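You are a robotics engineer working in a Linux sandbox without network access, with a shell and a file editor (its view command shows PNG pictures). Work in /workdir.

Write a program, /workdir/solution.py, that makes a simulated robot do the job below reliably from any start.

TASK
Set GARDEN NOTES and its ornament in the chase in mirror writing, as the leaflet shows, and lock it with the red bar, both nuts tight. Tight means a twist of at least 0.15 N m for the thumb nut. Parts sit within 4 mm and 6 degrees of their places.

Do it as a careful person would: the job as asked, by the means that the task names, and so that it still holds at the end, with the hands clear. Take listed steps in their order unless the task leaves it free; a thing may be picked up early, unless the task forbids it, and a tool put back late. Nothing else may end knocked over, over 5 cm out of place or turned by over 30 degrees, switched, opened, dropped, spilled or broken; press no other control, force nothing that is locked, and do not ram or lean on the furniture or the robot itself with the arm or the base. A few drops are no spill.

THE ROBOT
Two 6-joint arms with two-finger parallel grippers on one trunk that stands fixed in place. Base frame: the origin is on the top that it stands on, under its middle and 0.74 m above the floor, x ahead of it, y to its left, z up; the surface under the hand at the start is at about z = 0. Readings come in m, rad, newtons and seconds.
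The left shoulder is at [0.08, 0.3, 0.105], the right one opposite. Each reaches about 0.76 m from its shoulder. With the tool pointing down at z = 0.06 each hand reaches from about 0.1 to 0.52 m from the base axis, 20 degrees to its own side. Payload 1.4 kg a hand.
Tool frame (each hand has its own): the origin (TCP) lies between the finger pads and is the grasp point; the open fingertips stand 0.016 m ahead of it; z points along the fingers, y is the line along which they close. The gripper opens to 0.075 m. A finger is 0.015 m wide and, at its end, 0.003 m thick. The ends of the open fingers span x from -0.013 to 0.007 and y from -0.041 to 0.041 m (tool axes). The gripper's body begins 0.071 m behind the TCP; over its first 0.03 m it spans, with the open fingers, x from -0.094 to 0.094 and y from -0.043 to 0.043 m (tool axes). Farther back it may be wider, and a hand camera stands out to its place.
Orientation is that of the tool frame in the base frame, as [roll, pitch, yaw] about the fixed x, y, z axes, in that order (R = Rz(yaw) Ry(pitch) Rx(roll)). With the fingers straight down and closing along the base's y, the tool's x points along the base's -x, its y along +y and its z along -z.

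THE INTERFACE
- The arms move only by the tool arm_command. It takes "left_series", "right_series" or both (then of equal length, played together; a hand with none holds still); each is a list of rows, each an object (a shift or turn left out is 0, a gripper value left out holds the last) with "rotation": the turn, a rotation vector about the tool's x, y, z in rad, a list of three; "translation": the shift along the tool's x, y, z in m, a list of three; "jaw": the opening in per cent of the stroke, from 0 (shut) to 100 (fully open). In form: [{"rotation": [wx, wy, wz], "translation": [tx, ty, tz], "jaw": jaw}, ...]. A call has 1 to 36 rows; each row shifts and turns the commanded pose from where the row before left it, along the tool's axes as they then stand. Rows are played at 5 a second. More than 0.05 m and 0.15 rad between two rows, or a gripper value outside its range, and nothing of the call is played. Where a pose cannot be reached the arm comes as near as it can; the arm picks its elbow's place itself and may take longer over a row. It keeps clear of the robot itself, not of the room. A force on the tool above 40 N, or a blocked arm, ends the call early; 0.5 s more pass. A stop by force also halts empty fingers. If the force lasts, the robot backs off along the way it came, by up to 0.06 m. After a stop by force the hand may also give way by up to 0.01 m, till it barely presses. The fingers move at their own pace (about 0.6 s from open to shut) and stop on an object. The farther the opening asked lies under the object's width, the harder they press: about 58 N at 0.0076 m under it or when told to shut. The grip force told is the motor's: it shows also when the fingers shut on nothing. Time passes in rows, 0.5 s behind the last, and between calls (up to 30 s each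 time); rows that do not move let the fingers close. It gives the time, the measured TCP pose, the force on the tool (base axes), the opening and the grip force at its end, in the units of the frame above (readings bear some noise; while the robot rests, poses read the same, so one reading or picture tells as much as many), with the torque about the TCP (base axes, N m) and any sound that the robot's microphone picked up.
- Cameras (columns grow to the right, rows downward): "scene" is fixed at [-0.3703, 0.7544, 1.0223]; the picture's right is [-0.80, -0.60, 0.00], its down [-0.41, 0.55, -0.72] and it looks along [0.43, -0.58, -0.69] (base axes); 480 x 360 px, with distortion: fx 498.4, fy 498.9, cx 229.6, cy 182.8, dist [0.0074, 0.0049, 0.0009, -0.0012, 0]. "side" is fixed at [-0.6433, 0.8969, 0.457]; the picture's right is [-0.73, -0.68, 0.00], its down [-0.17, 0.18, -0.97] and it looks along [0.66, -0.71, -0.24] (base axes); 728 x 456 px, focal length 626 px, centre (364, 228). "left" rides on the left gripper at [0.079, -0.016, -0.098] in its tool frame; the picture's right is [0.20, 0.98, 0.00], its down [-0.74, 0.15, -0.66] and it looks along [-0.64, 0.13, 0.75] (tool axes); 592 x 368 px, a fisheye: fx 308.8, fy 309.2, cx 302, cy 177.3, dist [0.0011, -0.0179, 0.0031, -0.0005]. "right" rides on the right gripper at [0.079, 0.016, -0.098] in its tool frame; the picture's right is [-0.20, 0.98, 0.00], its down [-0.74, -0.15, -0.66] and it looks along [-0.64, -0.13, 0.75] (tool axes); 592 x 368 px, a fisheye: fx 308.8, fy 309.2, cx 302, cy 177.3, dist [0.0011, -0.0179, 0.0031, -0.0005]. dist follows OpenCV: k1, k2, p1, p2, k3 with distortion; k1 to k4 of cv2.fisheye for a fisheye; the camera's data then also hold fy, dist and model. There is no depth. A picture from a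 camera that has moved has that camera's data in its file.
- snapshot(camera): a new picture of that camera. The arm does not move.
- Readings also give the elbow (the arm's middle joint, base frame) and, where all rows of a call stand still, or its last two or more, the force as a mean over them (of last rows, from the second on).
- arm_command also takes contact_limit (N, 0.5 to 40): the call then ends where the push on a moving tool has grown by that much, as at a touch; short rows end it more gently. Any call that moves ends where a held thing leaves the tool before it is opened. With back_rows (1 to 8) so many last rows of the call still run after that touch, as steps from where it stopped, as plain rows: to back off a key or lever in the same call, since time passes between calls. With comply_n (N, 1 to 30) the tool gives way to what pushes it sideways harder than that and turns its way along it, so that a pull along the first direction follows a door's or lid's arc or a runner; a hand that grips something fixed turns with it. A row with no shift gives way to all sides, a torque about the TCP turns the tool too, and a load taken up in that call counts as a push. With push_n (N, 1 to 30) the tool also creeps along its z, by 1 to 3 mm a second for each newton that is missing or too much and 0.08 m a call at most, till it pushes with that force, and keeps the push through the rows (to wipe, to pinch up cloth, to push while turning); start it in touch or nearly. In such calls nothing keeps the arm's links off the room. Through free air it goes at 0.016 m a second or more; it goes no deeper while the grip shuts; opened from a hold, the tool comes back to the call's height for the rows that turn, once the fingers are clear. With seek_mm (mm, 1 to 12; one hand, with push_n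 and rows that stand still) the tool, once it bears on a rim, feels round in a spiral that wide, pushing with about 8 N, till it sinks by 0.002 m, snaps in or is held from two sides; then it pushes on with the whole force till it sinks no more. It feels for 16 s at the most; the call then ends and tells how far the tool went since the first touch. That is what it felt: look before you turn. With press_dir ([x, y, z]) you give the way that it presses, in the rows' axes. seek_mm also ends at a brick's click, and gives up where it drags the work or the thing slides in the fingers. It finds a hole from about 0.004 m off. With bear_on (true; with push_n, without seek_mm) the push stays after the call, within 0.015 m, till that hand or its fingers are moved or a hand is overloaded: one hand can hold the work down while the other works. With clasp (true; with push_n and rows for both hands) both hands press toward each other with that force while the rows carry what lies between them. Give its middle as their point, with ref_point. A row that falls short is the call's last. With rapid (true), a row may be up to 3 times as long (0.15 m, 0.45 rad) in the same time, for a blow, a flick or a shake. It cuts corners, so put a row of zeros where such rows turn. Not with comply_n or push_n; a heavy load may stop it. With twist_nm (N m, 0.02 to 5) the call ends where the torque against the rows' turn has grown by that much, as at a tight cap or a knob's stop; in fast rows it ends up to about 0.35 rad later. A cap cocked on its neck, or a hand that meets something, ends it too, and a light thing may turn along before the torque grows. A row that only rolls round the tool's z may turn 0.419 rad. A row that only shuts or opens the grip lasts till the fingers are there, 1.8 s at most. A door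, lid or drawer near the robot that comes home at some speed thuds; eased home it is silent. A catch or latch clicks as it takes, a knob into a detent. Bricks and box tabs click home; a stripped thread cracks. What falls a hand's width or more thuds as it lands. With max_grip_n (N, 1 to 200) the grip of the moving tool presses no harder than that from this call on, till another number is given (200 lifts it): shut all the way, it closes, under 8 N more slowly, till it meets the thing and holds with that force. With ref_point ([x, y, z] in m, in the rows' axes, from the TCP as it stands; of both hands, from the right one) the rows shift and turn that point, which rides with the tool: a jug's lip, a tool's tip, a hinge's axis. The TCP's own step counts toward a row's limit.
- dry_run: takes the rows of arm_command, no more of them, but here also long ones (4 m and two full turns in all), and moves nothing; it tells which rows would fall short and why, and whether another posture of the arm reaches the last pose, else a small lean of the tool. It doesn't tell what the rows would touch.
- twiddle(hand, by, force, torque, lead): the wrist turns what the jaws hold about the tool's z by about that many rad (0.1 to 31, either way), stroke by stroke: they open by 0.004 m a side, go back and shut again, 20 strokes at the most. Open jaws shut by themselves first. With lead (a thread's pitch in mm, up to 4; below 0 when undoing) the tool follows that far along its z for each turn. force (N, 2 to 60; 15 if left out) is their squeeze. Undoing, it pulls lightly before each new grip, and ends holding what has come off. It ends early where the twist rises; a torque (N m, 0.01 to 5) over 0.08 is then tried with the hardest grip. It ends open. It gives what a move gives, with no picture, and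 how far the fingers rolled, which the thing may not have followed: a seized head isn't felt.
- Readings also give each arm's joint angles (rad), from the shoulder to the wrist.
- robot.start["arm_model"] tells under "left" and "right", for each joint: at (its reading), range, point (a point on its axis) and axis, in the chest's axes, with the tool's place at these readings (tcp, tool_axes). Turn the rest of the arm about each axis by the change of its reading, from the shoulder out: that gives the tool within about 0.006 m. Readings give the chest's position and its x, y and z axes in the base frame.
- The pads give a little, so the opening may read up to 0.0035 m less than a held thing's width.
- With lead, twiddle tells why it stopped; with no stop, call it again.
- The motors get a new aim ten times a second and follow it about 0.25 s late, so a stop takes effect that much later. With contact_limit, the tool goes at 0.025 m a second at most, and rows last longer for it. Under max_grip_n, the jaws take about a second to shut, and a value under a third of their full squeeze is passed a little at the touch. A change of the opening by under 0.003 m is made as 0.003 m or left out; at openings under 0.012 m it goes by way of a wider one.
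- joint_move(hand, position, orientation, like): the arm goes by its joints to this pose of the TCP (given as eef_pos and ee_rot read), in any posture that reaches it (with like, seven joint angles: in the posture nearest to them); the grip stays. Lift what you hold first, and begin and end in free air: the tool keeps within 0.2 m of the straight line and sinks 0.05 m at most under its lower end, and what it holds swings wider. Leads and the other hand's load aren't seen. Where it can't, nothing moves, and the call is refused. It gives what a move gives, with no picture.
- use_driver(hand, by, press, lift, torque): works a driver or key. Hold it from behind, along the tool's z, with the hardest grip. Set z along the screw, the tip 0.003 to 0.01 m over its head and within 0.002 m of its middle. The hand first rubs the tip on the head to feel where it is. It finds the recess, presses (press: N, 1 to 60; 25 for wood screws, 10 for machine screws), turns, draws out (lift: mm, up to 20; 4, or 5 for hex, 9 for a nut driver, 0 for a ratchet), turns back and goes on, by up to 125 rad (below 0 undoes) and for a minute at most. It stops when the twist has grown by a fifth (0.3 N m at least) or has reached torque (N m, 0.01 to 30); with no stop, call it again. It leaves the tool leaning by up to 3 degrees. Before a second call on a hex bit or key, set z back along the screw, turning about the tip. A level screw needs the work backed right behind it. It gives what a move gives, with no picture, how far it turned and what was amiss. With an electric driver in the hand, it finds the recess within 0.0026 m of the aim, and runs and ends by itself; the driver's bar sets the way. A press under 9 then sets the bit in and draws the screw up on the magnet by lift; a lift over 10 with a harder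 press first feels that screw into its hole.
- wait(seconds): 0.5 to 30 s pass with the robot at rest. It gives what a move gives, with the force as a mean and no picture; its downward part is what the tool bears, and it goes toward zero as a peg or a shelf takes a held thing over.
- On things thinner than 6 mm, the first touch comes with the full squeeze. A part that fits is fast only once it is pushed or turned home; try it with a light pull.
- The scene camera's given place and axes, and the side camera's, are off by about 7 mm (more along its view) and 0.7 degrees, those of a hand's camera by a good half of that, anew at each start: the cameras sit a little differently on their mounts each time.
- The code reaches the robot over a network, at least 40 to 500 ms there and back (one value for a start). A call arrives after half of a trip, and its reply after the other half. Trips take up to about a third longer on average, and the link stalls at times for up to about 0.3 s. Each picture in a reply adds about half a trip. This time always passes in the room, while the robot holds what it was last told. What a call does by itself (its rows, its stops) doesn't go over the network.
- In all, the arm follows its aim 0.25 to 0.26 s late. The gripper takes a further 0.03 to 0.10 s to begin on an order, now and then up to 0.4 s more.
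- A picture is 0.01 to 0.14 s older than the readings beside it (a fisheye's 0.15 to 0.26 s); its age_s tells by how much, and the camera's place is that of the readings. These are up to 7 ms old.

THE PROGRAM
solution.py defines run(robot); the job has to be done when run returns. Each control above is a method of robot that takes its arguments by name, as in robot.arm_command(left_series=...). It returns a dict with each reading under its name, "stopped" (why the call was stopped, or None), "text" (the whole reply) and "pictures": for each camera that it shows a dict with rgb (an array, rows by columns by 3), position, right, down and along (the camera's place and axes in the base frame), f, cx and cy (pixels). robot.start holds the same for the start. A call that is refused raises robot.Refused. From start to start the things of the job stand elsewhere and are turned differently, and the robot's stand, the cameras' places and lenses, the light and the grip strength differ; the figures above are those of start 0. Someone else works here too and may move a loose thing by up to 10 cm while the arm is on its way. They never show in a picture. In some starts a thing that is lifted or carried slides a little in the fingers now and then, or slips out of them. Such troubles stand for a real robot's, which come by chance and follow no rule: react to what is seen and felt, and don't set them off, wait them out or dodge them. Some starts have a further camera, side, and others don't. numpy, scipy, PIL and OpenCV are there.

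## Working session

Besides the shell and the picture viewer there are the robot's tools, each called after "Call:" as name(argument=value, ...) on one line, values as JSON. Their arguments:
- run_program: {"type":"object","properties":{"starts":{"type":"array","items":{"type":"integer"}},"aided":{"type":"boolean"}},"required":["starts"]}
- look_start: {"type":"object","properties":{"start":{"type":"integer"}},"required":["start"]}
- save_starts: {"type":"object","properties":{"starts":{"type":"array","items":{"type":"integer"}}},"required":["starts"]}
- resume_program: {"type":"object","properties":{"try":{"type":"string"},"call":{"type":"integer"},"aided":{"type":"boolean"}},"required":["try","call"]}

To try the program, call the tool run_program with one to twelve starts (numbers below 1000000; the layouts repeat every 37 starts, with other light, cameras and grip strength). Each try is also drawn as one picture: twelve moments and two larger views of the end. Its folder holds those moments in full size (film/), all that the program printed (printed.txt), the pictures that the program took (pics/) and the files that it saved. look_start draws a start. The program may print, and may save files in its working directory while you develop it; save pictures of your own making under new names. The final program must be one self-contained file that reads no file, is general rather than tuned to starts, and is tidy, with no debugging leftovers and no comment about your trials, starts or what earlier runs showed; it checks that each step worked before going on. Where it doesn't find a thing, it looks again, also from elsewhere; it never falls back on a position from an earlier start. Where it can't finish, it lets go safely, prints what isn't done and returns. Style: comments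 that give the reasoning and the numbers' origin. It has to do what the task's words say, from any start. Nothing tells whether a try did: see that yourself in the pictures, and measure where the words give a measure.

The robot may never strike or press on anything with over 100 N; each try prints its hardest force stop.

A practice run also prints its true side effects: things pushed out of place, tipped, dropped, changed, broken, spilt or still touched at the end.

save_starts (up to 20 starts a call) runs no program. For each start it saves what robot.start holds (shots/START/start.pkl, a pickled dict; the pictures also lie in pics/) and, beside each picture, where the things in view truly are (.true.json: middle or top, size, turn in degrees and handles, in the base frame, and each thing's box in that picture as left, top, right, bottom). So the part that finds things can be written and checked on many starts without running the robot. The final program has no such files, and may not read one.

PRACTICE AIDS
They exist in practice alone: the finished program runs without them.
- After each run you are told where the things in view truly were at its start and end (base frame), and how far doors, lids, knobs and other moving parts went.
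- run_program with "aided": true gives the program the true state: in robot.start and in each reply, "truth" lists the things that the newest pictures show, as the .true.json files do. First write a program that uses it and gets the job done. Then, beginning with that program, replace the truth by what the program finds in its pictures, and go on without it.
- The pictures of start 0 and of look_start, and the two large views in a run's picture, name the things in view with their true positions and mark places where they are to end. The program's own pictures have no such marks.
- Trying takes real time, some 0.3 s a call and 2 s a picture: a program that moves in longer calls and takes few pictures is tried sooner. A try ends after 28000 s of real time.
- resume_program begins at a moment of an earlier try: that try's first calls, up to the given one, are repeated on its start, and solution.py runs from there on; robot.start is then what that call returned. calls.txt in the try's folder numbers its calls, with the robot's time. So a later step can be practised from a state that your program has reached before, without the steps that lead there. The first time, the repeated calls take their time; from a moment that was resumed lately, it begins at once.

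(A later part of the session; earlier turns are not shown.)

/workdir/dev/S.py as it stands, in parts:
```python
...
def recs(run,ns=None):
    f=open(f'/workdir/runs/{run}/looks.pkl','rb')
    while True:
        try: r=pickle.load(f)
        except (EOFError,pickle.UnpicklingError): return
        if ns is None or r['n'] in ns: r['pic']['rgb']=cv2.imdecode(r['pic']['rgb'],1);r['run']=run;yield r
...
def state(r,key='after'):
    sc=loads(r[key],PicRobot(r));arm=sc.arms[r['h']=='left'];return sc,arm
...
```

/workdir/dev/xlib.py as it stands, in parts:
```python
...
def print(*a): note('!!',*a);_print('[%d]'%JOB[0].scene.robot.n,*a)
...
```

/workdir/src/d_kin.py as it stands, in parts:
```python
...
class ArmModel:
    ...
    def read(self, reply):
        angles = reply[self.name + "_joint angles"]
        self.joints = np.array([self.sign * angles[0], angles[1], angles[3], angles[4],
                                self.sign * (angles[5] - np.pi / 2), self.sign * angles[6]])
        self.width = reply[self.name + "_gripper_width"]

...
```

```bash
cd /workdir; cat src/h_move.py; cat dev/show.py
```

```text
# ---------------------------------------------------------------- moving

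# How far each joint rests from its aim through friction, as its readings show.
DEAD_BAND = np.array([2.5, 6, 5, 9.5, 6.5, 10]) * 1e-3


def line(start, end, pace, least):
    """Poses from start to end in steps of at most pace, and of 3.5 rad for each metre of it; more than least of them."""
    step = step_of(inverse(start) @ end)
    count = int(max(length(step[:3]) / pace, length(step[3:]) / 3.5 / pace, least)) + 1
    return [start @ pose_of(step * (i + 1) / count) for i in range(count)]


def raised(pose, height):
    return shift(z=height) @ pose


class Arm(ArmModel):
    """Moves a hand to true poses."""

    def __init__(self, name, robot):
        super().__init__(name)
        self.robot, self.reply, self.held, self.grip = robot, robot.start, None, None
        self.read(robot.start)
        self.aim, self.trim = self.motor_pose(self.joints), np.zeros(6)
        self.other, self.idled, self.casts, self.barred = None, True, [], []

    def motor_pose(self, joints):
        return self.foot @ chain(joints)[-1]

    def take_in(self, reply):
        """While one hand is commanded, the other's commanded pose sinks to its measured one."""
        self.reply, self.other.idled = reply, True
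        self.read(reply)
        self.other.read(reply)

    def reset_aim(self):
        """Rows count from the commanded pose, which a stop, falling short or idling leave unknown; so set it anew."""
        self.aim, self.idled = self.motor_pose(self.joints), False
        try:
            self.take_in(self.robot.joint_move(
                hand=self.name, position=self.aim[:3, 3].tolist(), like=list(self.reply[self.name + "_joint angles"]),
                orientation=Rotation.from_matrix(self.aim[:3, :3]).as_euler("xyz").tolist()))
        except self.robot.Refused as refusal:
            print("The aim could not be set anew:", refusal)

    def play(self, aims=(), jaw=None, rest=0, **options):
        """Send the motors through these poses, one to a row. True if they stopped early, as the options ask."""
        aims = list(aims)
        aims += [aims[-1] if aims else self.aim] * rest
        for first in range(0, len(aims), 36):
            rows = []
            for aim in aims[first:first + 36]:
                step = step_of(inverse(self.aim) @ aim)
                rows.append({"translation": step[:3].tolist(), "rotation": step[3:].tolist()})
                self.aim = aim
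            if jaw is not None:
                rows[0]["jaw"] = float(np.clip(jaw / STROKE * 100, 0, 100))
            try:
                self.take_in(self.robot.arm_command(**{self.name + "_series": rows}, **options))
            except self.robot.Refused as refusal:
                self.idled = True
                raise Trouble(str(refusal)) from None
            stopped = self.reply["stopped"]
            if stopped or "push_n" in options or "out of reach" in self.reply["text"]:
                self.reset_aim()
            if self.held and not self.holds(self.grip):
                raise Trouble(f"the {self.held.kind} has slipped")
            if stopped and not options:
                raise Trouble(stopped)
            if stopped:
                return True
        return False

    def holds(self, grip):
        """The pads give by up to 3.5 mm."""
        return -0.004 < self.width - grip.span < 0.002

    def aims_for(self, postures, pace):
        if self.idled:
            self.reset_aim()
        aims, before = [self.aim], self.joints
        for joints in postures:
            # The joints that bear the arm trail their aims unequally, so at speed the hand sinks off its way.
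            rows = np.abs(joints - before)[1:4].max() / 0.12
            aims += line(aims[-1], self.motor_pose(joints + self.trim), pace, rows)
            before = joints
        return aims[1:]

    def reach(self, tool):
        joints = self.joints_for(tool)
        if leeway(joints).min() < -0.01:
            raise Trouble(f"the {self.name} hand can't reach there")
        return joints

    def glide(self, *tools, pace=0.02, **options):
        """Go straight from one true pose to the next."""
        return self.play(self.aims_for(map(self.reach, tools), pace), **options)

    def shake(self, tool, strength=1.8):
        """Go there and shake the joints ever less, so that friction leaves them near their aims."""
        joints = self.reach(tool)
        shakes = [joints + DEAD_BAND * size * (-1) ** i for i, size in enumerate(np.linspace(strength, 0.8, 6))]
        self.play(self.aims_for([joints, *shakes, joints], 0.02))

    def settle(self, tool, within=0.0015, tries=4):
        """In free air: the joints stick about 1 mm off at random, so shake again till the hand is near enough."""
        for _ in range(tries):
            self.shake(tool)
            error = length((self.pose - tool)[:3, 3] * [1, 1, 0.7])
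            if error < 0.006:
                self.trim = 0.9 * self.trim + 0.3 * (self.reach(tool) - self.joints)
            else:
                self.reset_aim()
            if error < within:
                return
        if error > 0.005:
            self.barred.append(tool)
            raise Trouble(f"the {self.name} hand stays {error / MM:.0f} mm short")

    def descend(self, tool, within=0.0025):
        """Go down gently, each joint aimed ahead by what friction holds it back. Returns how high it is held up, if at all.

        Friction alone can stop the move once; what stops it twice is in the way."""
        for limit in (7, 10):
            joints = self.reach(tool)
            ahead = np.clip((joints - self.joints) / 2, -DEAD_BAND, DEAD_BAND)
            stopped = self.play(self.aims_for([self.joints + ahead, joints + ahead], 0.005), contact_limit=limit)
            if not stopped or (self.pose - tool)[Z, 3] < within:
                return 0
        return (self.pose - tool)[Z, 3]

    def lower(self, tool, within=0.0025):
        if high := self.descend(tool, within):
            raise Trouble(f"something is in the way, {high / MM:.0f} mm too high")

    def rise(self, height):
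        """Go straight up, as far as the joints allow."""
        joints = np.clip(self.joints_for(raised(self.pose, height)), LOWEST, HIGHEST)
        self.play(self.aims_for([joints], 0.012), rest=1)

    def posture_over(self, tool, points):
        """The posture nearest to a pose. A joint at its limit lets the hand sink, so it is aimed higher till the
        lowest of these points on it is where it should be."""
        lowest = apply(tool, points)[:, Z].min()
        for _ in range(8):
            joints = np.clip(self.joints_for(tool), LOWEST + 0.02, HIGHEST - 0.02)
            sag = lowest - apply(self.tool_at(joints), points)[:, Z].min()
            if sag < 0.002:
                break
            tool = raised(tool, 1.3 * sag)
        return joints

    def arc(self, tool, points, dip, bow, begin, end):
        """Postures on a way round the arm's foot to this pose, with what the hand holds kept level.

        The way runs 10 mm higher than its ends, drawn in by dip and bowed to the left by bow. The hand turns
        between the shares begin and end."""
        ends = []
        for pose in (self.pose, tool):
            x, y, z = pose[:3, 3] - self.foot[:3, 3]
            heading, yaw = np.arctan2(y, x), np.arctan2(-pose[0, 1], pose[1, 1])
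            lean = step_of(turn(Z, -yaw) @ pose @ DOWN)[3:]
            ends.append(np.r_[np.hypot(x, y), heading, z, wrap(yaw - heading), lean])
        change = np.abs(ends[1] - ends[0])
        way = change[0] + 2 * abs(dip) + 0.3 * change[1] + 2 * bow
        count = int(max(way, change[2], (change[1] + length(change[3:]) / (end - begin)) / 3.5) / 0.035) + 3
        postures = []
        for share in np.linspace(0, 1, count + 1)[1:]:
            radius, heading, z = (ends[0] + (ends[1] - ends[0]) * share)[:3]
            roll, *lean = (ends[0] + (ends[1] - ends[0]) * np.interp(share, (begin, end), (0, 1)))[3:]
            bulge = min(1, 3.5 * share, 3.5 - 3.5 * share)
            radius -= min(dip * bulge, max(0, radius - 0.2))
            heading += bow * bulge / radius
            z += 0.01 * (share < 1)
            pose = self.foot @ turn(Z, heading) @ shift(radius, 0, z) @ turn(Z, roll) @ pose_of([0, 0, 0, *lean]) @ DOWN
            postures.append(self.posture_over(pose, points))
        return postures


# show.py run n1 n2 ... [k=1.3] [raw] [re] -> /tmp/m1.png
exec(open('/workdir/dev/S.py').read())
a=sys.argv[2:];k=float(([x[2:] for x in a if x.startswith('k=')]+[1.3])[0]);ns=[int(x) for x in a if x.isdigit()]
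ims=[draw(r,k,dots='raw' not in a,label='raw' not in a,st=replay(r) if 're' in a else None) for r in recs(sys.argv[1],ns)]
sheet(ims,1 if len(ims)==1 else 2 if len(ims)<=4 or k>1 else 3)
```

```bash
cd /workdir; sed -n '/^131 /,/^DONE 0/p' runs/035_start255/log.txt | cut -c1-170; python dev/show.py 035_start255 73 75 82 111 113 125 k=1.3
```

```text
131 285 r work.set_stick.seat  T[ -0.4 -12.5  32.3] lag [ 4  6  4 -8  0  6] F [-2 -2  2] M0.05 w0.0 
132 287 r set_stick.seat.shake  T[ -0.3 -12.6  31.8] lag [  4   1   9 -13   0   3] F [-3 -3  3] M0.02 w0.0 
133 289 r set_stick.seat.descend  T[  0.1 -12.8  31.9] lag [  2   6  14 -25  -3   3] F [-2 -2  0] M0.00 w0.0 STOP stopped in row 2 (right hand): the force on the tool cha
134 289 r seat.descend.reset_aim joint_move T[  0.  -12.   32.7] lag [ 2  2  0 -2  0  0] F [0 0 2] M0.01 w0.0 
135 290 r set_stick.seat.descend  T[  0.  -12.8  30.9] lag [  2   6  13 -23  -4   3] F [ 0 -2  9] M0.01 w0.0 
136 292 r set_stick.seat.rise  T[ -0.2 -13.2  62.9] lag [  1   0 -12  12   3   3] F [ 0  0 -1] M0.01 w0.0 
137 294 r set_stick.push_home.travel  T[ -0.  -26.1  52.6] lag [-1  1  6 -8 -2  5] F [0 0 1] M0.03 w0.0 
138 296 r push_home.lower.descend  T[  0.7 -25.   19. ] lag [ 1  6 -2 -7 -3  6] F [ 0 -1  1] M0.02 w0.0 
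139 298 r work.set_stick.push_home  T[  0.1 -13.2  18.8] lag [ -2  -8   3   5  16 -10] F [2 4 1] M-0.03 w0.0 
140 300 r set_stick.push_home.shake  T[ -0.1 -13.1  19.7] lag [-2  3 -9 17 16 -6] F [ 2  1 -1] M-0.03 w0.0 
141 302 r work.set_stick.push_home  T[ -0.7 -19.7  22. ] lag [ 0  8 -6  9  5 11] F [-2 -2  1] M0.01 w0.0 
142 303 r set_stick.push_home.rise  T[ -1.7 -20.6  64.3] lag [ 2 -5 -3  6  5  1] F [1 0 0] M0.02 w0.0 
143 LOOK r work.set_stick.push_home 19 chase:115/0.95   
144 305 r set_stick.push_home.travel  T[  2.2 -16.8  48.8] lag [  1   2 -13   3   5   6] F [3 1 0] M-0.02 w0.0 
145 307 r push_home.lower.descend  T[ -0.2 -18.9  18.2] lag [  0  -6  12 -13   6   4] F [1 0 0] M0.00 w0.0 
146 309 r work.set_stick.push_home  T[  1.2 -11.5  19.8] lag [ -3  -9   8  -3  23 -17] F [2 4 1] M0.00 w0.0 
147 311 r set_stick.push_home.shake  T[ -1.7 -12.2  20.3] lag [-5 -1  1 16 16 -8] F [3 2 1] M-0.03 w0.0 
148 312 r work.set_stick.push_home  T[ -1.4 -20.5  20.6] lag [ 0  4 -6 14  5  4] F [-2 -2 -1] M0.03 w0.0 
149 314 r set_stick.push_home.rise  T[ -3.4 -21.3  61.9] lag [ 3 -9  0  8  5  3] F [ 0 -1 -1] M0.00 w0.0 
150 LOOK r work.set_stick.push_home 19 chase:114/0.96   
151 316 r set_stick.push_home.travel  T[  0.7 -18.2  50. ] lag [ 0  0 -3  1  5  1] F [1 2 0] M-0.01 w0.0 
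152 318 r push_home.lower.descend  T[  1.  -17.8  18.8] lag [ 0  7 -6 -1  6  2] F [-2 -1  1] M0.00 w0.0 
153 320 r work.set_stick.push_home  T[  0.7 -11.3  19.5] lag [ -6  -7   4   8  29 -20] F [3 4 1] M0.01 w0.0 
154 322 r set_stick.push_home.shake  T[ -1.2 -10.1  21.1] lag [-1  2 -2 18 31 -9] F [-2  1  1] M0.01 w0.0 
155 323 r work.set_stick.push_home  T[ -0.4 -20.5  21.1] lag [ 0  5 -6 10 10 12] F [-3 -2  0] M0.04 w0.0 
156 325 r set_stick.push_home.rise  T[ -1.6 -21.9  61.7] lag [ 1 -8 -4 10  5  1] F [ 0  1 -1] M-0.02 w0.0 
157 LOOK r work.set_stick.push_home 19 chase:114/0.95   
DONE 0 stick [ 0.   0.5  0.1 -0.1 -0.   1.6] 63/0.77
```

View /tmp/m1.png

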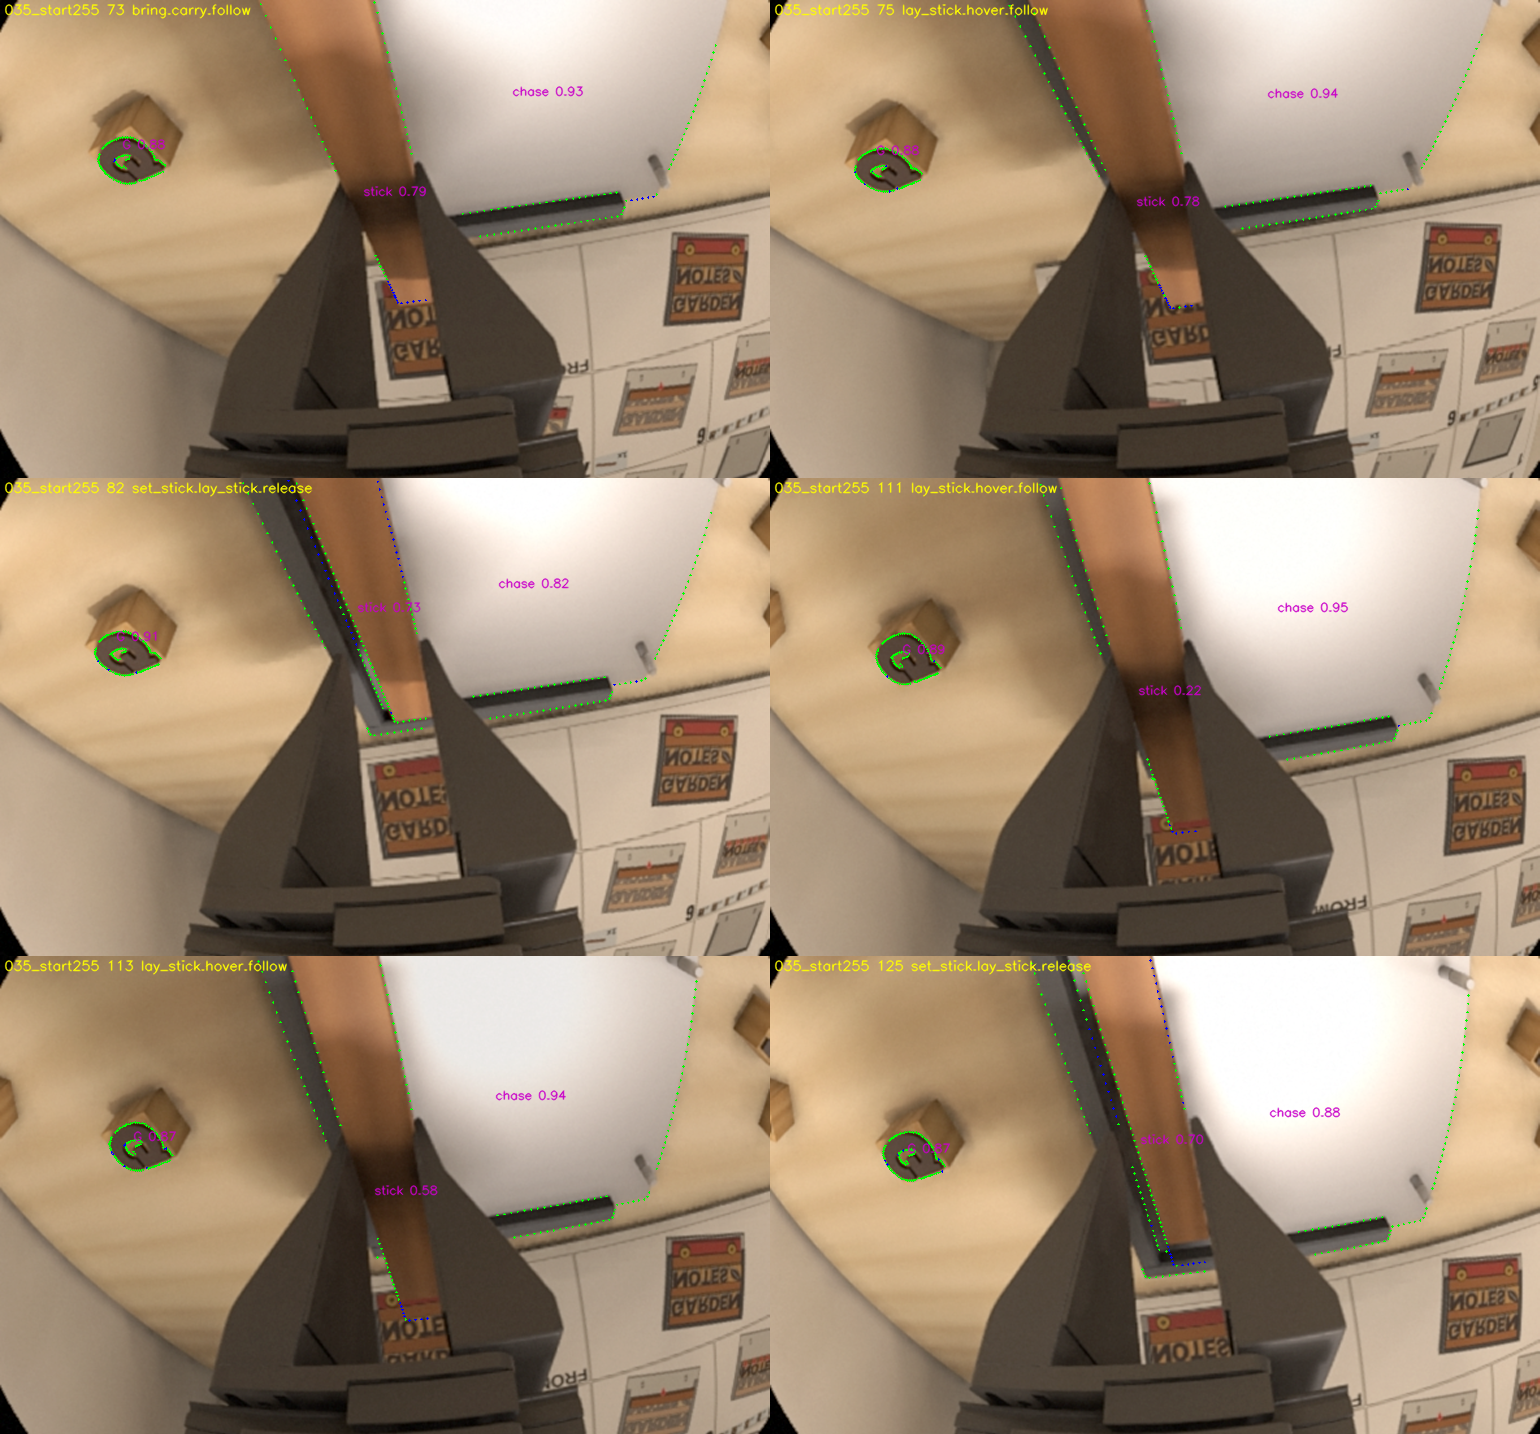

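```bash
cd /workdir; grep -n "LOOK" runs/035_start255/log.txt | sed -n 32,50p | cut -c1-150; python dev/show.py 035_start255 143 157 180 209 k=1.3; echo; for d in runs/03[345]_*; do awk '/set_stick.seat.descend|set_bar.seat.descend/{l=$0} /seat.rise/{print l}' $d/log.txt; done | sed 's/.*set_\(stick\|bar\).*T\[ *\([^]]*\)\].*F \[\([^]]*\)\].* M[-0-9.]* w[0-9.]* *\(STOP\)\?.*/\1 \2 \3 \4/' | awk '{printf "%s %.0f %s\n",$1,$4,$8}' | sort | uniq -c
```

```text
156:150 LOOK r work.set_stick.push_home 19 chase:114/0.96   
163:157 LOOK r work.set_stick.push_home 19 chase:114/0.95   
169:160 LOOK r take.take.confirm 19 T:69/0.49 chase:96/0.93   
176:167 LOOK r set_block.hover.follow 19 chase:86/0.93 N*:79/0.71 held[-1.   0.1 -1.7  0.1 -0.8 -0.1]  
189:180 LOOK r work.set_block.release 19 chase:96/0.93 stick:44/0.33   
195:183 LOOK r take.take.confirm 19 chase:91/0.70 stick:29/0.03   
204:192 LOOK r fetch.put_down.release 19 chase:58/0.94   
208:195 LOOK r take.take.confirm 19 chase:128/0.68 stick:88/0.26 N:26/0.59   
215:202 LOOK r set_block.hover.follow 19 chase:90/0.93 E*:61/0.74 held[ 0.5 -0.6 -0.4 -0.5 -0.9  0.3]  
222:209 LOOK r work.set_block.release 19 chase:86/0.94   
228:212 LOOK r take.take.confirm 19    
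235:219 LOOK r set_block.hover.follow 19 chase:90/0.95 D*:79/0.20 held[ 2.3 -0.   1.1 -0.   0.5 -0. ]  
238:222 LOOK r set_block.hover.follow 19 chase:87/0.94 D*:73/0.77 held[ 1.8 -0.  -3.2 -0.1 -3.6  0. ]  
245:229 LOOK r work.set_block.release 19 chase:89/0.92   
253:234 LOOK l take.take.confirm 19 chase:64/0.76 stick:80/0.34 N:27/0.30   
264:245 LOOK l fetch.put_down.release 19 chase:93/0.64 stick:68/0.34 D:48/0.53   
270:250 LOOK r take.take.confirm 19 chase:142/0.74 stick:85/0.20 N:25/0.16   
277:257 LOOK r set_block.hover.follow 19 chase:83/0.92 R*:77/0.75 held[ 0.1 -0.3 -1.3 -0.2 -1.   0.1]  
284:264 LOOK r work.set_block.release 19 chase:86/0.95   

      8 bar 25 
     20 bar 26 
      2 bar 26 STOP
      7 bar 27 
      2 bar 27 STOP
      1 bar 28 
      3 stick 27 
     30 stick 28 
      5 stick 28 STOP
     23 stick 29 
     10 stick 29 STOP
     17 stick 30 
      8 stick 30 STOP
      8 stick 31 
      2 stick 32 
```

View /tmp/m1.png

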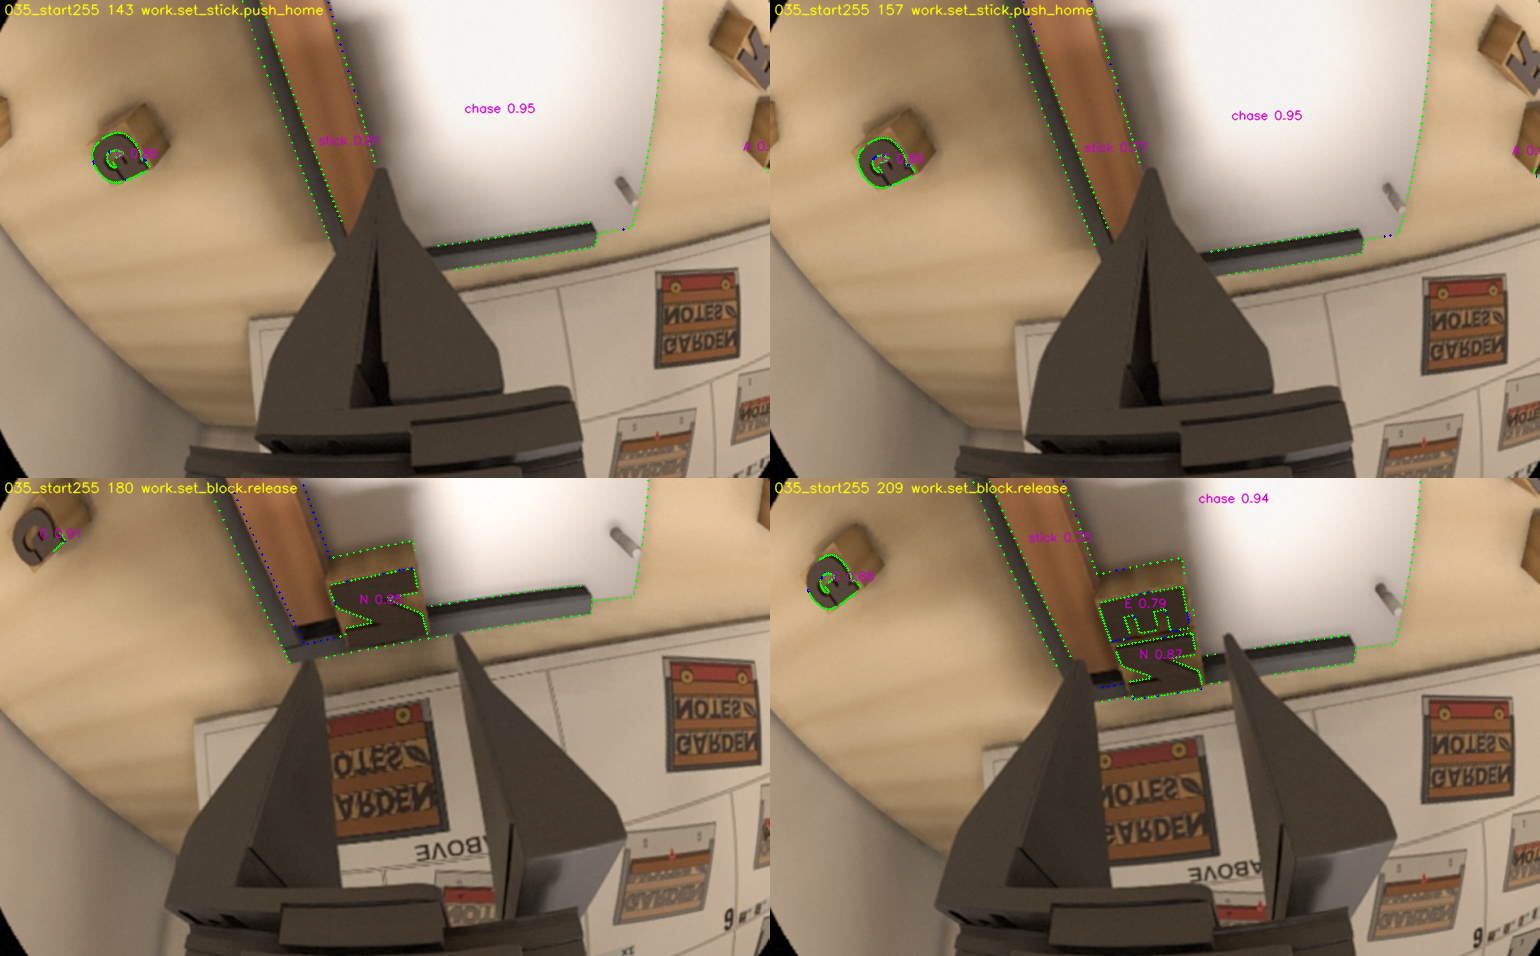

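```bash
cd /workdir; awk '($1>=226 && $1<=250) || ($1>=418 && $1<=436) || ($1>=610 && $1<=626)' runs/035_start257/log.txt | grep -v "^=\|^!!\|^TAKE\|^DONE" | cut -c1-170; grep "^TAKE\|^!!" runs/035_start257/log.txt | sed -n 9,64p | cut -c1-110; grep -c . runs/035_start257/texts.txt
```

```text
226 524 l take.take.shake   lag [ 2  2 -4  2 -6 -1] F [-2  1  0] M0.03 w33.0 
227 LOOK l take.take.confirm 19 E:73/0.49   
228 527 l take.take.shake   lag [ 4  0  0  0 -5 -1] F [0 0 0] M-0.01 w33.0 
229 LOOK l take.take.confirm 19 E:73/0.48   
230 530 l take.take.shake   lag [-1  2 -2 -2 -3  0] F [-2  1 -1] M0.02 w33.0 
231 LOOK l take.take.confirm 19 E:73/0.51   
232 533 l take.take.shake   lag [ 1 -1 -2  1 -4 -1] F [0 0 0] M0.01 w33.0 
233 LOOK l take.take.confirm 19 E:73/0.53   
234 536 l take.settle.shake   lag [ 0 -4  5  0 -2 -1] F [-1  1 -1] M0.01 w33.0 
235 536 l take.settle.reset_aim joint_move  lag [0 0 0 0 0 0] F [0 1 0] M0.00 w33.0 
236 539 l take.settle.shake   lag [ 2  0 -2  1 -2 -1] F [0 0 0] M-0.01 w33.0 
237 540 l take.settle.reset_aim joint_move  lag [0 0 0 0 0 0] F [1 0 0] M0.00 w33.0 
238 542 l take.settle.shake   lag [ 0  2 -2 -2 -2 -3] F [2 0 1] M0.00 w33.0 
239 543 l take.settle.reset_aim joint_move  lag [ 0  0 -2  0  0  0] F [ 2 -1  0] M0.04 w33.0 
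240 546 l take.settle.shake   lag [ 0  2  2  0 -2 -1] F [1 0 0] M0.00 w33.0 
241 547 l take.settle.reset_aim joint_move  lag [0 0 0 0 0 0] F [ 0  0 -1] M-0.02 w33.0 
242 548 l work.free_hand.rise   lag [ 2  6 -9  7  8  1] F [ 0 -1 -1] M0.03 w33.0 
243 554 l take.travel.park   lag [13 -4 10  5 12 27] F [0 0 1] M0.02 w33.0 
244 555 r travel.aims_for.reset_aim joint_move  lag [0 0 0 0 0 0] F [0 0 0] M-0.02 w46.0 
245 561 r take.take.travel   lag [ -3   7 -19   8   8   5] F [ 0  1 -1] M0.02 w33.0 
246 564 r take.take.shake   lag [ -3   1 -11   2   3  -2] F [ 1 -1 -1] M-0.04 w33.0 
247 LOOK r take.take.confirm 19 chase:26/0.79 E:67/0.43   
248 566 r take.take.shake   lag [-2  1  8  0  3  1] F [-2 -4  0] M0.02 w33.0 
249 LOOK r take.take.confirm 19 chase:23/0.78 E:67/0.44   
250 569 r take.take.shake   lag [-1 -2 10 -3  1  0] F [-1 -2  0] M0.03 w33.0 
418 925 l take.take.travel   lag [ -3   6  -3  -4 -13   8] F [-2  0  0] M0.03 w46.0 
419 928 l take.take.shake   lag [ 1  0  2 -2 -6 -2] F [0 1 0] M-0.04 w46.0 
420 LOOK l take.take.confirm 19 chase:15/0.90   
421 931 l take.take.shake   lag [-4 -1  5 -2 -4  1] F [-1  0 -1] M0.01 w46.0 
422 LOOK l take.take.confirm 19 chase:14/0.88   
423 934 l take.take.shake   lag [-1 -1  2 -3 -3 -4] F [-1  0 -1] M0.01 w46.0 
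424 LOOK l take.take.confirm 19 chase:13/0.87   
425 937 l take.take.shake   lag [ 2  1 -2 -1 -4  0] F [0 0 0] M0.00 w46.0 
426 LOOK l take.take.confirm 19 chase:13/0.85   
427 940 l take.settle.shake   lag [ 1  4 -2  2 -4 -2] F [ 1 -1  0] M0.00 w46.0 
428 941 l take.settle.reset_aim joint_move  lag [0 0 0 2 0 0] F [ 1 -1  0] M-0.02 w46.0 
429 944 l take.settle.shake   lag [ 3  1 -1  2 -2  0] F [1 0 1] M-0.01 w46.0 
430 944 l take.settle.reset_aim joint_move  lag [0 2 0 0 0 0] F [-1  0 -1] M0.02 w46.0 
431 947 l take.settle.shake   lag [-1 -1 -1  2 -2  0] F [-2  0 -1] M0.01 w46.0 
432 948 l take.settle.reset_aim joint_move  lag [0 0 0 0 0 0] F [0 0 0] M0.05 w46.0 
433 951 l take.settle.shake   lag [ 1 -1 -2  2 -2 -2] F [0 0 0] M0.00 w46.0 
434 952 l take.settle.reset_aim joint_move  lag [0 0 0 0 0 0] F [0 0 0] M0.02 w46.0 
435 953 l work.free_hand.rise   lag [-1 -5  1  6  6  2] F [ 0  0 -2] M-0.01 w46.0 
436 962 l take.take.travel   lag [ -1   1   4   7  -8 -12] F [0 0 1] M-0.03 w46.0 
610 LOOK r take.take.confirm 19    
611 1298 r take.take.shake   lag [ -4  18  33 -66  -4  -9] F [1 0 1] M0.02 w46.0 
612 1299 r take.shake.reset_aim joint_move  lag [0 2 0 0 0 0] F [ 1 -1 -1] M-0.04 w46.0 
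613 LOOK r take.take.confirm 19    
614 1300 r take.settle.shake   lag [ -5  22  32 -65  -4  -7] F [ 1 -1  0] M-0.04 w46.0 
615 1301 r settle.shake.reset_aim joint_move  lag [0 0 0 0 0 0] F [1 0 1] M0.00 w46.0 
616 1302 r take.settle.reset_aim joint_move  lag [0 0 0 0 0 0] F [ 0 -1  0] M-0.02 w46.0 
617 1303 r take.settle.shake   lag [ -5  22  32 -65  -4  -7] F [ 1 -1  0] M0.03 w46.0 
618 1304 r settle.shake.reset_aim joint_move  lag [0 0 0 0 0 0] F [1 0 0] M0.02 w46.0 
619 1305 r take.settle.reset_aim joint_move  lag [0 0 0 0 0 0] F [ 0  0 -1] M-0.01 w46.0 
620 1306 r take.settle.shake   lag [ -5  22  32 -65  -4  -7] F [1 1 0] M0.01 w46.0 
621 1307 r settle.shake.reset_aim joint_move  lag [0 0 0 0 0 0] F [0 0 0] M-0.02 w46.0 
622 1308 r take.settle.reset_aim joint_move  lag [0 0 0 0 0 0] F [ 0 -1  0] M-0.02 w46.0 
623 1308 r take.settle.shake   lag [ -5  22  32 -65  -4  -7] F [0 0 0] M0.00 w46.0 
624 1309 r settle.shake.reset_aim joint_move  lag [0 0 0 0 0 0] F [ 0 -1  0] M0.00 w46.0 
625 1310 r take.settle.reset_aim joint_move  lag [0 0 0 0 0 0] F [ 0  0 -1] M-0.01 w46.0 
626 1311 r work.free_hand.rise   lag [-1 -2 -4 12 -3  0] F [ 1 -1 -1] M0.01 w46.0 
TAKE stick left 0 -8  cost 5.1 [306.2 153. ] 
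!! stick: the left hand stays 7 mm short
TAKE stick right 0 -32  cost 7.2 [306.7 152.6] 
TAKE leaf left 0 0  cost 3.2 [21.7 98.7] 
!! leaf: the left hand stays 7 mm short
TAKE leaf left 0 8  cost 6.2 [22.  98.5] spot[ 60. 120.]
!! leaf: the left hand stays 8 mm short
TAKE leaf left 0 16  cost 8.3 [22.1 98.5] spot[ 60. 120.]
!! leaf: the left hand stays 9 mm short
TAKE leaf right 0 -32  cost 8.9 [22.1 98.7] 
TAKE S right 3 8  cost 4.7 [ 397.3 -149.8] spot[ 320. -240.]
TAKE S right 0 8  cost 0.5 [ 316.5 -241.5] 
TAKE E right 0 -16  cost 1.5 [393.9  22.1] 
TAKE T left 2 8  cost 2.4 [358.4 215.4] 
!! T: the left hand stays 9 mm short
TAKE T left 0 -16  cost 3.5 [358.3 215.4] 
!! T: the left hand stays 8 mm short
TAKE T left 2 16  cost 5.5 [358.1 215. ] 
!! T: the left hand stays 9 mm short
TAKE T left 3 -8  cost 6.5 [357.9 215.3] spot[320.  60.]
!! T: the left hand stays 7 mm short
TAKE T left 0 0  cost 7.7 [358.1 215.2] spot[320.  60.]
!! T: the left hand stays 7 mm short
TAKE T left 3 0  cost 9.4 [357.8 215.1] spot[320.  60.]
!! T: the left hand stays 8 mm short
TAKE T left 2 0  cost 10.3 [358.2 215.2] spot[320.  60.]
!! T: the left hand stays 8 mm short
TAKE T left 0 -8  cost 11.2 [358.3 215.6] spot[320.  60.]
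!! T: the left hand stays 8 mm short
TAKE T right 0 -32 L cost 12.4 [358.2 215. ] spot[320.  60.]
TAKE T right 0 -8  cost 0.7 [318.7  61.2] 
TAKE O right 0 16  cost 6.4 [ 119.3 -383.7] 
!! O: the right hand stays 10 mm short
TAKE O right 2 24  cost 13.8 [ 119.2 -383.7] spot[ 180. -300.]
!! O: the right hand stays 14 mm short
TAKE O right 2 36  cost 16.5 [ 119.3 -383.7] spot[ 220. -240.]
TAKE O right 0 8  cost 0.4 [ 220.1 -236.2] 
TAKE N right 0 0  cost 0.5 [124.6  88.9] 
TAKE stick left 0 -24  cost 6.0 [369.1 276. ] 
!! stick: the left hand stays 8 mm short
TAKE stick left 2 8  cost 6.9 [369.4 276.5] 
!! stick: the left hand stays 8 mm short
TAKE stick left 2 0  cost 9.0 [369.7 276.5] spot[320.  60.]
!! stick: the left hand stays 8 mm short
TAKE stick left 0 -8  cost 9.9 [370.3 276.6] spot[320.  60.]
!! stick: the left hand stays 9 mm short
TAKE stick left 0 -32  cost 12.2 [370.7 276.6] 
!! stick: the left hand stays 9 mm short
TAKE stick left 2 -16  cost 13.0 [370.9 276.9] spot[320.  60.]
!! stick: the left hand stays 9 mm short
TAKE stick left 2 16  cost 16.6 [371.2 277. ] 
!! stick: the left hand stays 6 mm short
TAKE stick left 0 -16 s cost 17.7 [371.4 276.7] spot[320.  60.]
TAKE stick right 0 -8  cost 3.5 [316.8  62.8] 
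TAKE bar right 0 8  cost 2.5 [ 112.5 -132.5] 
TAKE nut right 0 0  cost 2.9 [176.   22.3] 
420
```

```bash
cd /workdir; cat > /tmp/t.py <<'EOF'
exec(open('/workdir/dev/S.py').read())
last=None
for r in recs('035_start257'):
    sc,a=state(r)
    s=str([np.round(x.trim*1e3).astype(int).tolist() for x in sc.arms])
    if s!=last and r['n']<460: print(r['n'],r['h'],r['tag'],s)
    last=s
EOF
python /tmp/t.py | cut -c1-150; sed -n '/def joints_for/,/^$/p' src/d_kin.py
```

```text
14 left survey.glance [[0, 0, 0, 0, 0, 0], [0, 0, 0, 0, 0, 0]]
52 right bring.carry.follow [[0, 1, -1, 0, 1, 0], [0, 0, 0, 0, 0, 0]]
54 right lay_stick.hover.follow [[0, 1, -1, 0, -1, -1], [0, 0, 0, 0, 0, 0]]
56 right lay_stick.hover.follow [[0, 0, 1, 0, -2, -1], [0, 0, 0, 0, 0, 0]]
67 right set_stick.lay_stick.release [[1, 0, 2, -3, -2, -1], [0, 0, 0, 0, 0, 0]]
89 right set_block.hover.follow [[-2, -1, 6, -7, -1, -4], [0, 0, 0, 0, 0, 0]]
97 right work.set_block.release [[-1, -1, 7, -6, -1, -3], [0, 0, 0, 0, 0, 0]]
109 left set_block.hover.follow [[-1, -1, 7, -6, -1, -3], [0, 1, -1, -1, -2, -1]]
117 left work.set_block.release [[-1, -1, 7, -6, -1, -3], [0, 1, -2, 0, 0, -2]]
136 left fetch.put_down.release [[-1, -1, 7, -6, -1, -3], [0, 7, 10, 8, 9, 8]]
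149 left set_block.hover.follow [[-1, -1, 7, -6, -1, -3], [-3, 2, 21, -5, 18, 1]]
162 left work.set_block.release [[-1, -1, 7, -6, -1, -3], [-4, 1, 23, -8, 20, 3]]
176 right set_block.hover.follow [[1, 0, 1, -1, -3, 1], [-4, 1, 23, -8, 20, 3]]
194 right set_block.hover.follow [[0, 0, 0, -4, 0, -2], [-4, 1, 23, -8, 20, 3]]
203 right work.set_block.release [[-1, -1, 1, -3, 2, -2], [-4, 1, 23, -8, 20, 3]]
213 right set_block.hover.follow [[-1, -1, 0, 0, -1, -2], [-4, 1, 23, -8, 20, 3]]
257 right bring.carry.follow [[-1, -1, 1, -1, 0, 0], [-4, 1, 23, -8, 20, 3]]
259 right lay_stick.hover.follow [[-1, -2, 2, -1, 0, -1], [-4, 1, 23, -8, 20, 3]]
267 right set_stick.lay_stick.release [[-2, -1, 3, -1, -1, -2], [-4, 1, 23, -8, 20, 3]]
351 right set_block.hover.follow [[2, 3, -3, -2, 2, 1], [-4, 1, 23, -8, 20, 3]]
374 right fetch.put_down.release [[1, -1, 1, 0, 2, 2], [-4, 1, 23, -8, 20, 3]]
384 right set_block.hover.follow [[0, -1, 2, -1, -1, 1], [-4, 1, 23, -8, 20, 3]]
394 right work.set_block.release [[1, 0, 2, 0, -2, 0], [-4, 1, 23, -8, 20, 3]]
408 right set_block.hover.follow [[-1, 1, 2, -5, 1, -2], [-4, 1, 23, -8, 20, 3]]
    def joints_for(self, tool):
        """What the motors must read for a true tool pose."""
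        e = self.errors
        from_foot = inverse(self.foot @ pose_of(e[self.FOOT])) @ tool
        joints = solve_joints(from_foot @ inverse(pose_of(e[self.TOOL] + e[self.SLACK]))) - e[self.OFFSET]
        return joints - e[self.GIVE] * weight_torques(chain(joints))
```

```bash
cd /workdir; sed -n 1,140p src/d_kin.py
```

```text
# ---------------------------------------------------------------- the arms (from robot.start["arm_model"])

AXES = Z, Y, Y, Y, X, Z
LINKS = [shift(0.02, 0, 0), shift(0, 0, 0.264), shift(-0.06, 0, 0.245), shift(0, 0, 0.074), shift(),
         shift(0.044, 0, 0.1663)]
# The elbow is kept from stretching out (0.24), where it would hardly move the hand any more.
LOWEST = np.array([-2.58, -1.535, 0.5, -1.535, -1.535, -2.059])
HIGHEST = np.array([2.58, 2.059, 3.054, 1.535, 1.535, 2.059])
DOWN = turn(Y, np.pi)

# A finger as cross-sections (mm, fitted to its outline in the hand pictures): z, x from and to, y from and to,
# with y counted from the pad.
FINGER = np.array([[16, 0.2, 5.3, 0.3, 0.3], [15.6, -4.5, 6.7, 0.2, 2.7], [1.8, -16.7, 6.7, 0.1, 5.1],
                   [-12, -29.3, 6.8, 0.9, 7.5], [-21.7, -38, 7, 1.5, 11.4], [-43.7, -57.6, 7, 2.8, 20.6],
                   [-54, -56.6, 7, 2.4, 24.8]]) * MM
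TIP = 0.016
STROKE = 0.075


def chain(joints):
    """The frames of the six joints and of the tool, from the arm's foot."""
    frames = [np.eye(4)]
    for axis, angle, link in zip(AXES, joints, LINKS):
        frames.append(frames[-1] @ turn(axis, angle) @ link)
    return frames


def solve_joints(tool):
    """The joint angles for a tool pose from the arm's foot, elbow up, limits aside."""
    wrist = tool[:3, 3] - tool[:3, :3] @ LINKS[5][:3, 3]
    heading = np.arctan2(wrist[Y], wrist[X])
    m = turn(Z, -heading) @ tool
    pitch = np.arctan2(m[0, 2], m[2, 2]) % (2 * np.pi)
    out = np.hypot(wrist[X], wrist[Y]) - LINKS[0][X, 3] - LINKS[3][Z, 3] * np.sin(pitch)
    up = wrist[Z] - LINKS[3][Z, 3] * np.cos(pitch)
    upper, fore, crook = LINKS[1][Z, 3], length(LINKS[2][:3, 3]), np.arctan2(-LINKS[2][X, 3], LINKS[2][Z, 3])
    cosine = max(-1, min(1, (out ** 2 + up ** 2 - upper ** 2 - fore ** 2) / (2 * upper * fore)))
    bend = np.arccos(cosine)
    shoulder = np.arctan2(out, up) - np.arctan2(fore * np.sin(bend), upper + fore * cosine)
    return np.array([heading, shoulder, bend + crook, pitch - shoulder - bend - crook,
                     -np.arcsin(np.clip(m[1, 2], -1, 1)), np.arctan2(m[1, 0], m[1, 1])])


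def leeway(joints):
    """How far each joint is from its nearer limit."""
    return np.minimum(joints - LOWEST, HIGHEST - joints)


def weight_torques(frames):
    """The torques of the links' weights; rough masses will do, as each joint's give is learnt."""
    points = np.array([frame[:3, 3] for frame in frames])
    middles, masses = (points[1:-1] + points[2:]) / 2, np.array([1.5, 1.0, 0.5, 0.4, 0.75])
    torques = np.zeros(6)
    for j in range(1, 6):
        lever = masses[j - 1:] @ (middles[j - 1:] - points[j])
        torques[j] = 9.81 * (lever[X] * frames[j][Y, AXES[j]] - lever[Y] * frames[j][X, AXES[j]])
    return torques


def finger_corners(width):
    """Both fingers' cross-sections in the tool frame: finger, section, corner, xyz."""
    z, x0, x1, y0, y1 = FINGER.T
    return np.array([np.stack([np.c_[x, side * (width / 2 + y), z] for x, y in ((x0, y0), (x1, y0), (x1, y1), (x0, y1))], 1)
                     for side in (-1, 1)])


class ArmModel:
    """Where an arm's hand truly is, for what its motors read."""

    # The errors and how large each may be. The task gives 2 to 6 degrees and some millimetres in all. The slack is
    # what the rest can't explain, and holds only near the posture where it was seen. Blur shifts edges (pixels).
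    OFFSET, GIVE, FOOT, TOOL, SLACK, BLUR = slice(0, 6), slice(6, 12), slice(12, 18), slice(18, 24), slice(24, 30), 30
    SPREAD = np.r_[[0.02] * 3, [0.04] * 3, [0.005] * 3, [0.02] * 3, [0.01] * 5, 0.001,
                   [0.002] * 3, [0.007] * 3, [0.001] * 3, [0.005] * 3, 0.2]

    def __init__(self, name):
        self.name, self.sign = name, 1 if name == "right" else -1
        self.foot = shift(0.06, -0.3 * self.sign, 0.105)
        self.errors = np.zeros(len(self.SPREAD))
        # The camera's nominal place and axes, as the task gives them; the fingers' outline corrects them.
        along = np.array([-0.643, -0.133 * self.sign, 0.754])
        right = np.array([-0.203 * self.sign, 0.979, 0])
        self.mount = shift(0.0787, 0.0162 * self.sign, -0.0981)
        self.mount[:3, :3] = Rotation.from_matrix(np.c_[right, np.cross(along, right), along]).as_matrix()
        self.joints, self.width, self.seen_at = np.zeros(6), STROKE, np.zeros(6)

    def read(self, reply):
        angles = reply[self.name + "_joint angles"]
        self.joints = np.array([self.sign * angles[0], angles[1], angles[3], angles[4],
                                self.sign * (angles[5] - np.pi / 2), self.sign * angles[6]])
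        self.width = reply[self.name + "_gripper_width"]

    def nudge(self, step):
        self.errors = self.errors + step

    def frames_at(self, joints, errors):
        true = joints + errors[self.OFFSET] + errors[self.GIVE] * weight_torques(chain(joints))
        return self.foot @ pose_of(errors[self.FOOT]) @ np.array(chain(true))

    def tool_at(self, joints, errors=None):
        e = self.errors if errors is None else errors
        return self.frames_at(joints, e)[-1] @ pose_of(e[self.TOOL] + e[self.SLACK])

    def joints_for(self, tool):
        """What the motors must read for a true tool pose."""
        e = self.errors
        from_foot = inverse(self.foot @ pose_of(e[self.FOOT])) @ tool
        joints = solve_joints(from_foot @ inverse(pose_of(e[self.TOOL] + e[self.SLACK]))) - e[self.OFFSET]
        return joints - e[self.GIVE] * weight_torques(chain(joints))

    @property
    def pose(self):
        return self.tool_at(self.joints)

    def sensitivity(self):
        """How the tool moves, in its own frame, with each error."""
        back = inverse(self.pose)
        return np.array([step_of(back @ self.tool_at(self.joints, self.errors + 1e-5 * e)) * 1e5
                         for e in np.eye(len(self.errors))]).T

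    def own_gap(self, joints, points):
        """How far points of the hand keep from where the robot, going by its motors, won't let them go: round the
        foot's plate, the column and the upper arm. The sizes are fitted to the answers of dry_run, within 8 mm."""
        frames = self.foot @ np.array(chain(joints))
        (foot, shoulder, elbow), points = frames[:3, :3, 3], apply(frames[-1], points)
        plate = length(np.maximum(np.abs(points - foot * [1, 1, 0]) - [0.008, 0.076, 0.044], 0)) - 0.033
        column = length(points[:, None] - np.linspace(foot * [1, 1, 0.2], shoulder, 5)) - 0.042
        return min(plate.min(), column.min(), length(points[:, None] - np.linspace(shoulder, elbow, 14)).min() - 0.03)

    def balls(self, joints):
        """The arm as balls (x, y, z, radius): 6 each for foot, upper arm and forearm, 2 for the wrist, then the hand."""
        frames = self.frames_at(joints, self.errors)
        foot, shoulder, elbow, crook, wrist = frames[:5, :3, 3]
        links = np.linspace([foot * [1, 1, 0.2], shoulder, elbow], [shoulder, elbow, crook], 6, axis=1).reshape(-1, 3)
        hand = np.array([(-44, 0, -115, 45), (-60, 0, -85, 45), (0, 0, -85, 45), (50, 0, -95, 40),
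                         (85, 16 * self.sign, -110, 30), (-25, 30, -50, 35), (-25, -30, -50, 35), (-5, 0, -15, 30)]) * MM
        return np.c_[np.vstack([links, wrist, wrist - 0.06 * frames[4, :3, X], apply(frames[-1], hand[:, :3])]),
                     np.r_[[0.05] * 12, np.linspace(0.062, 0.038, 6), 0.036, 0.039, hand[:, 3]]]
```

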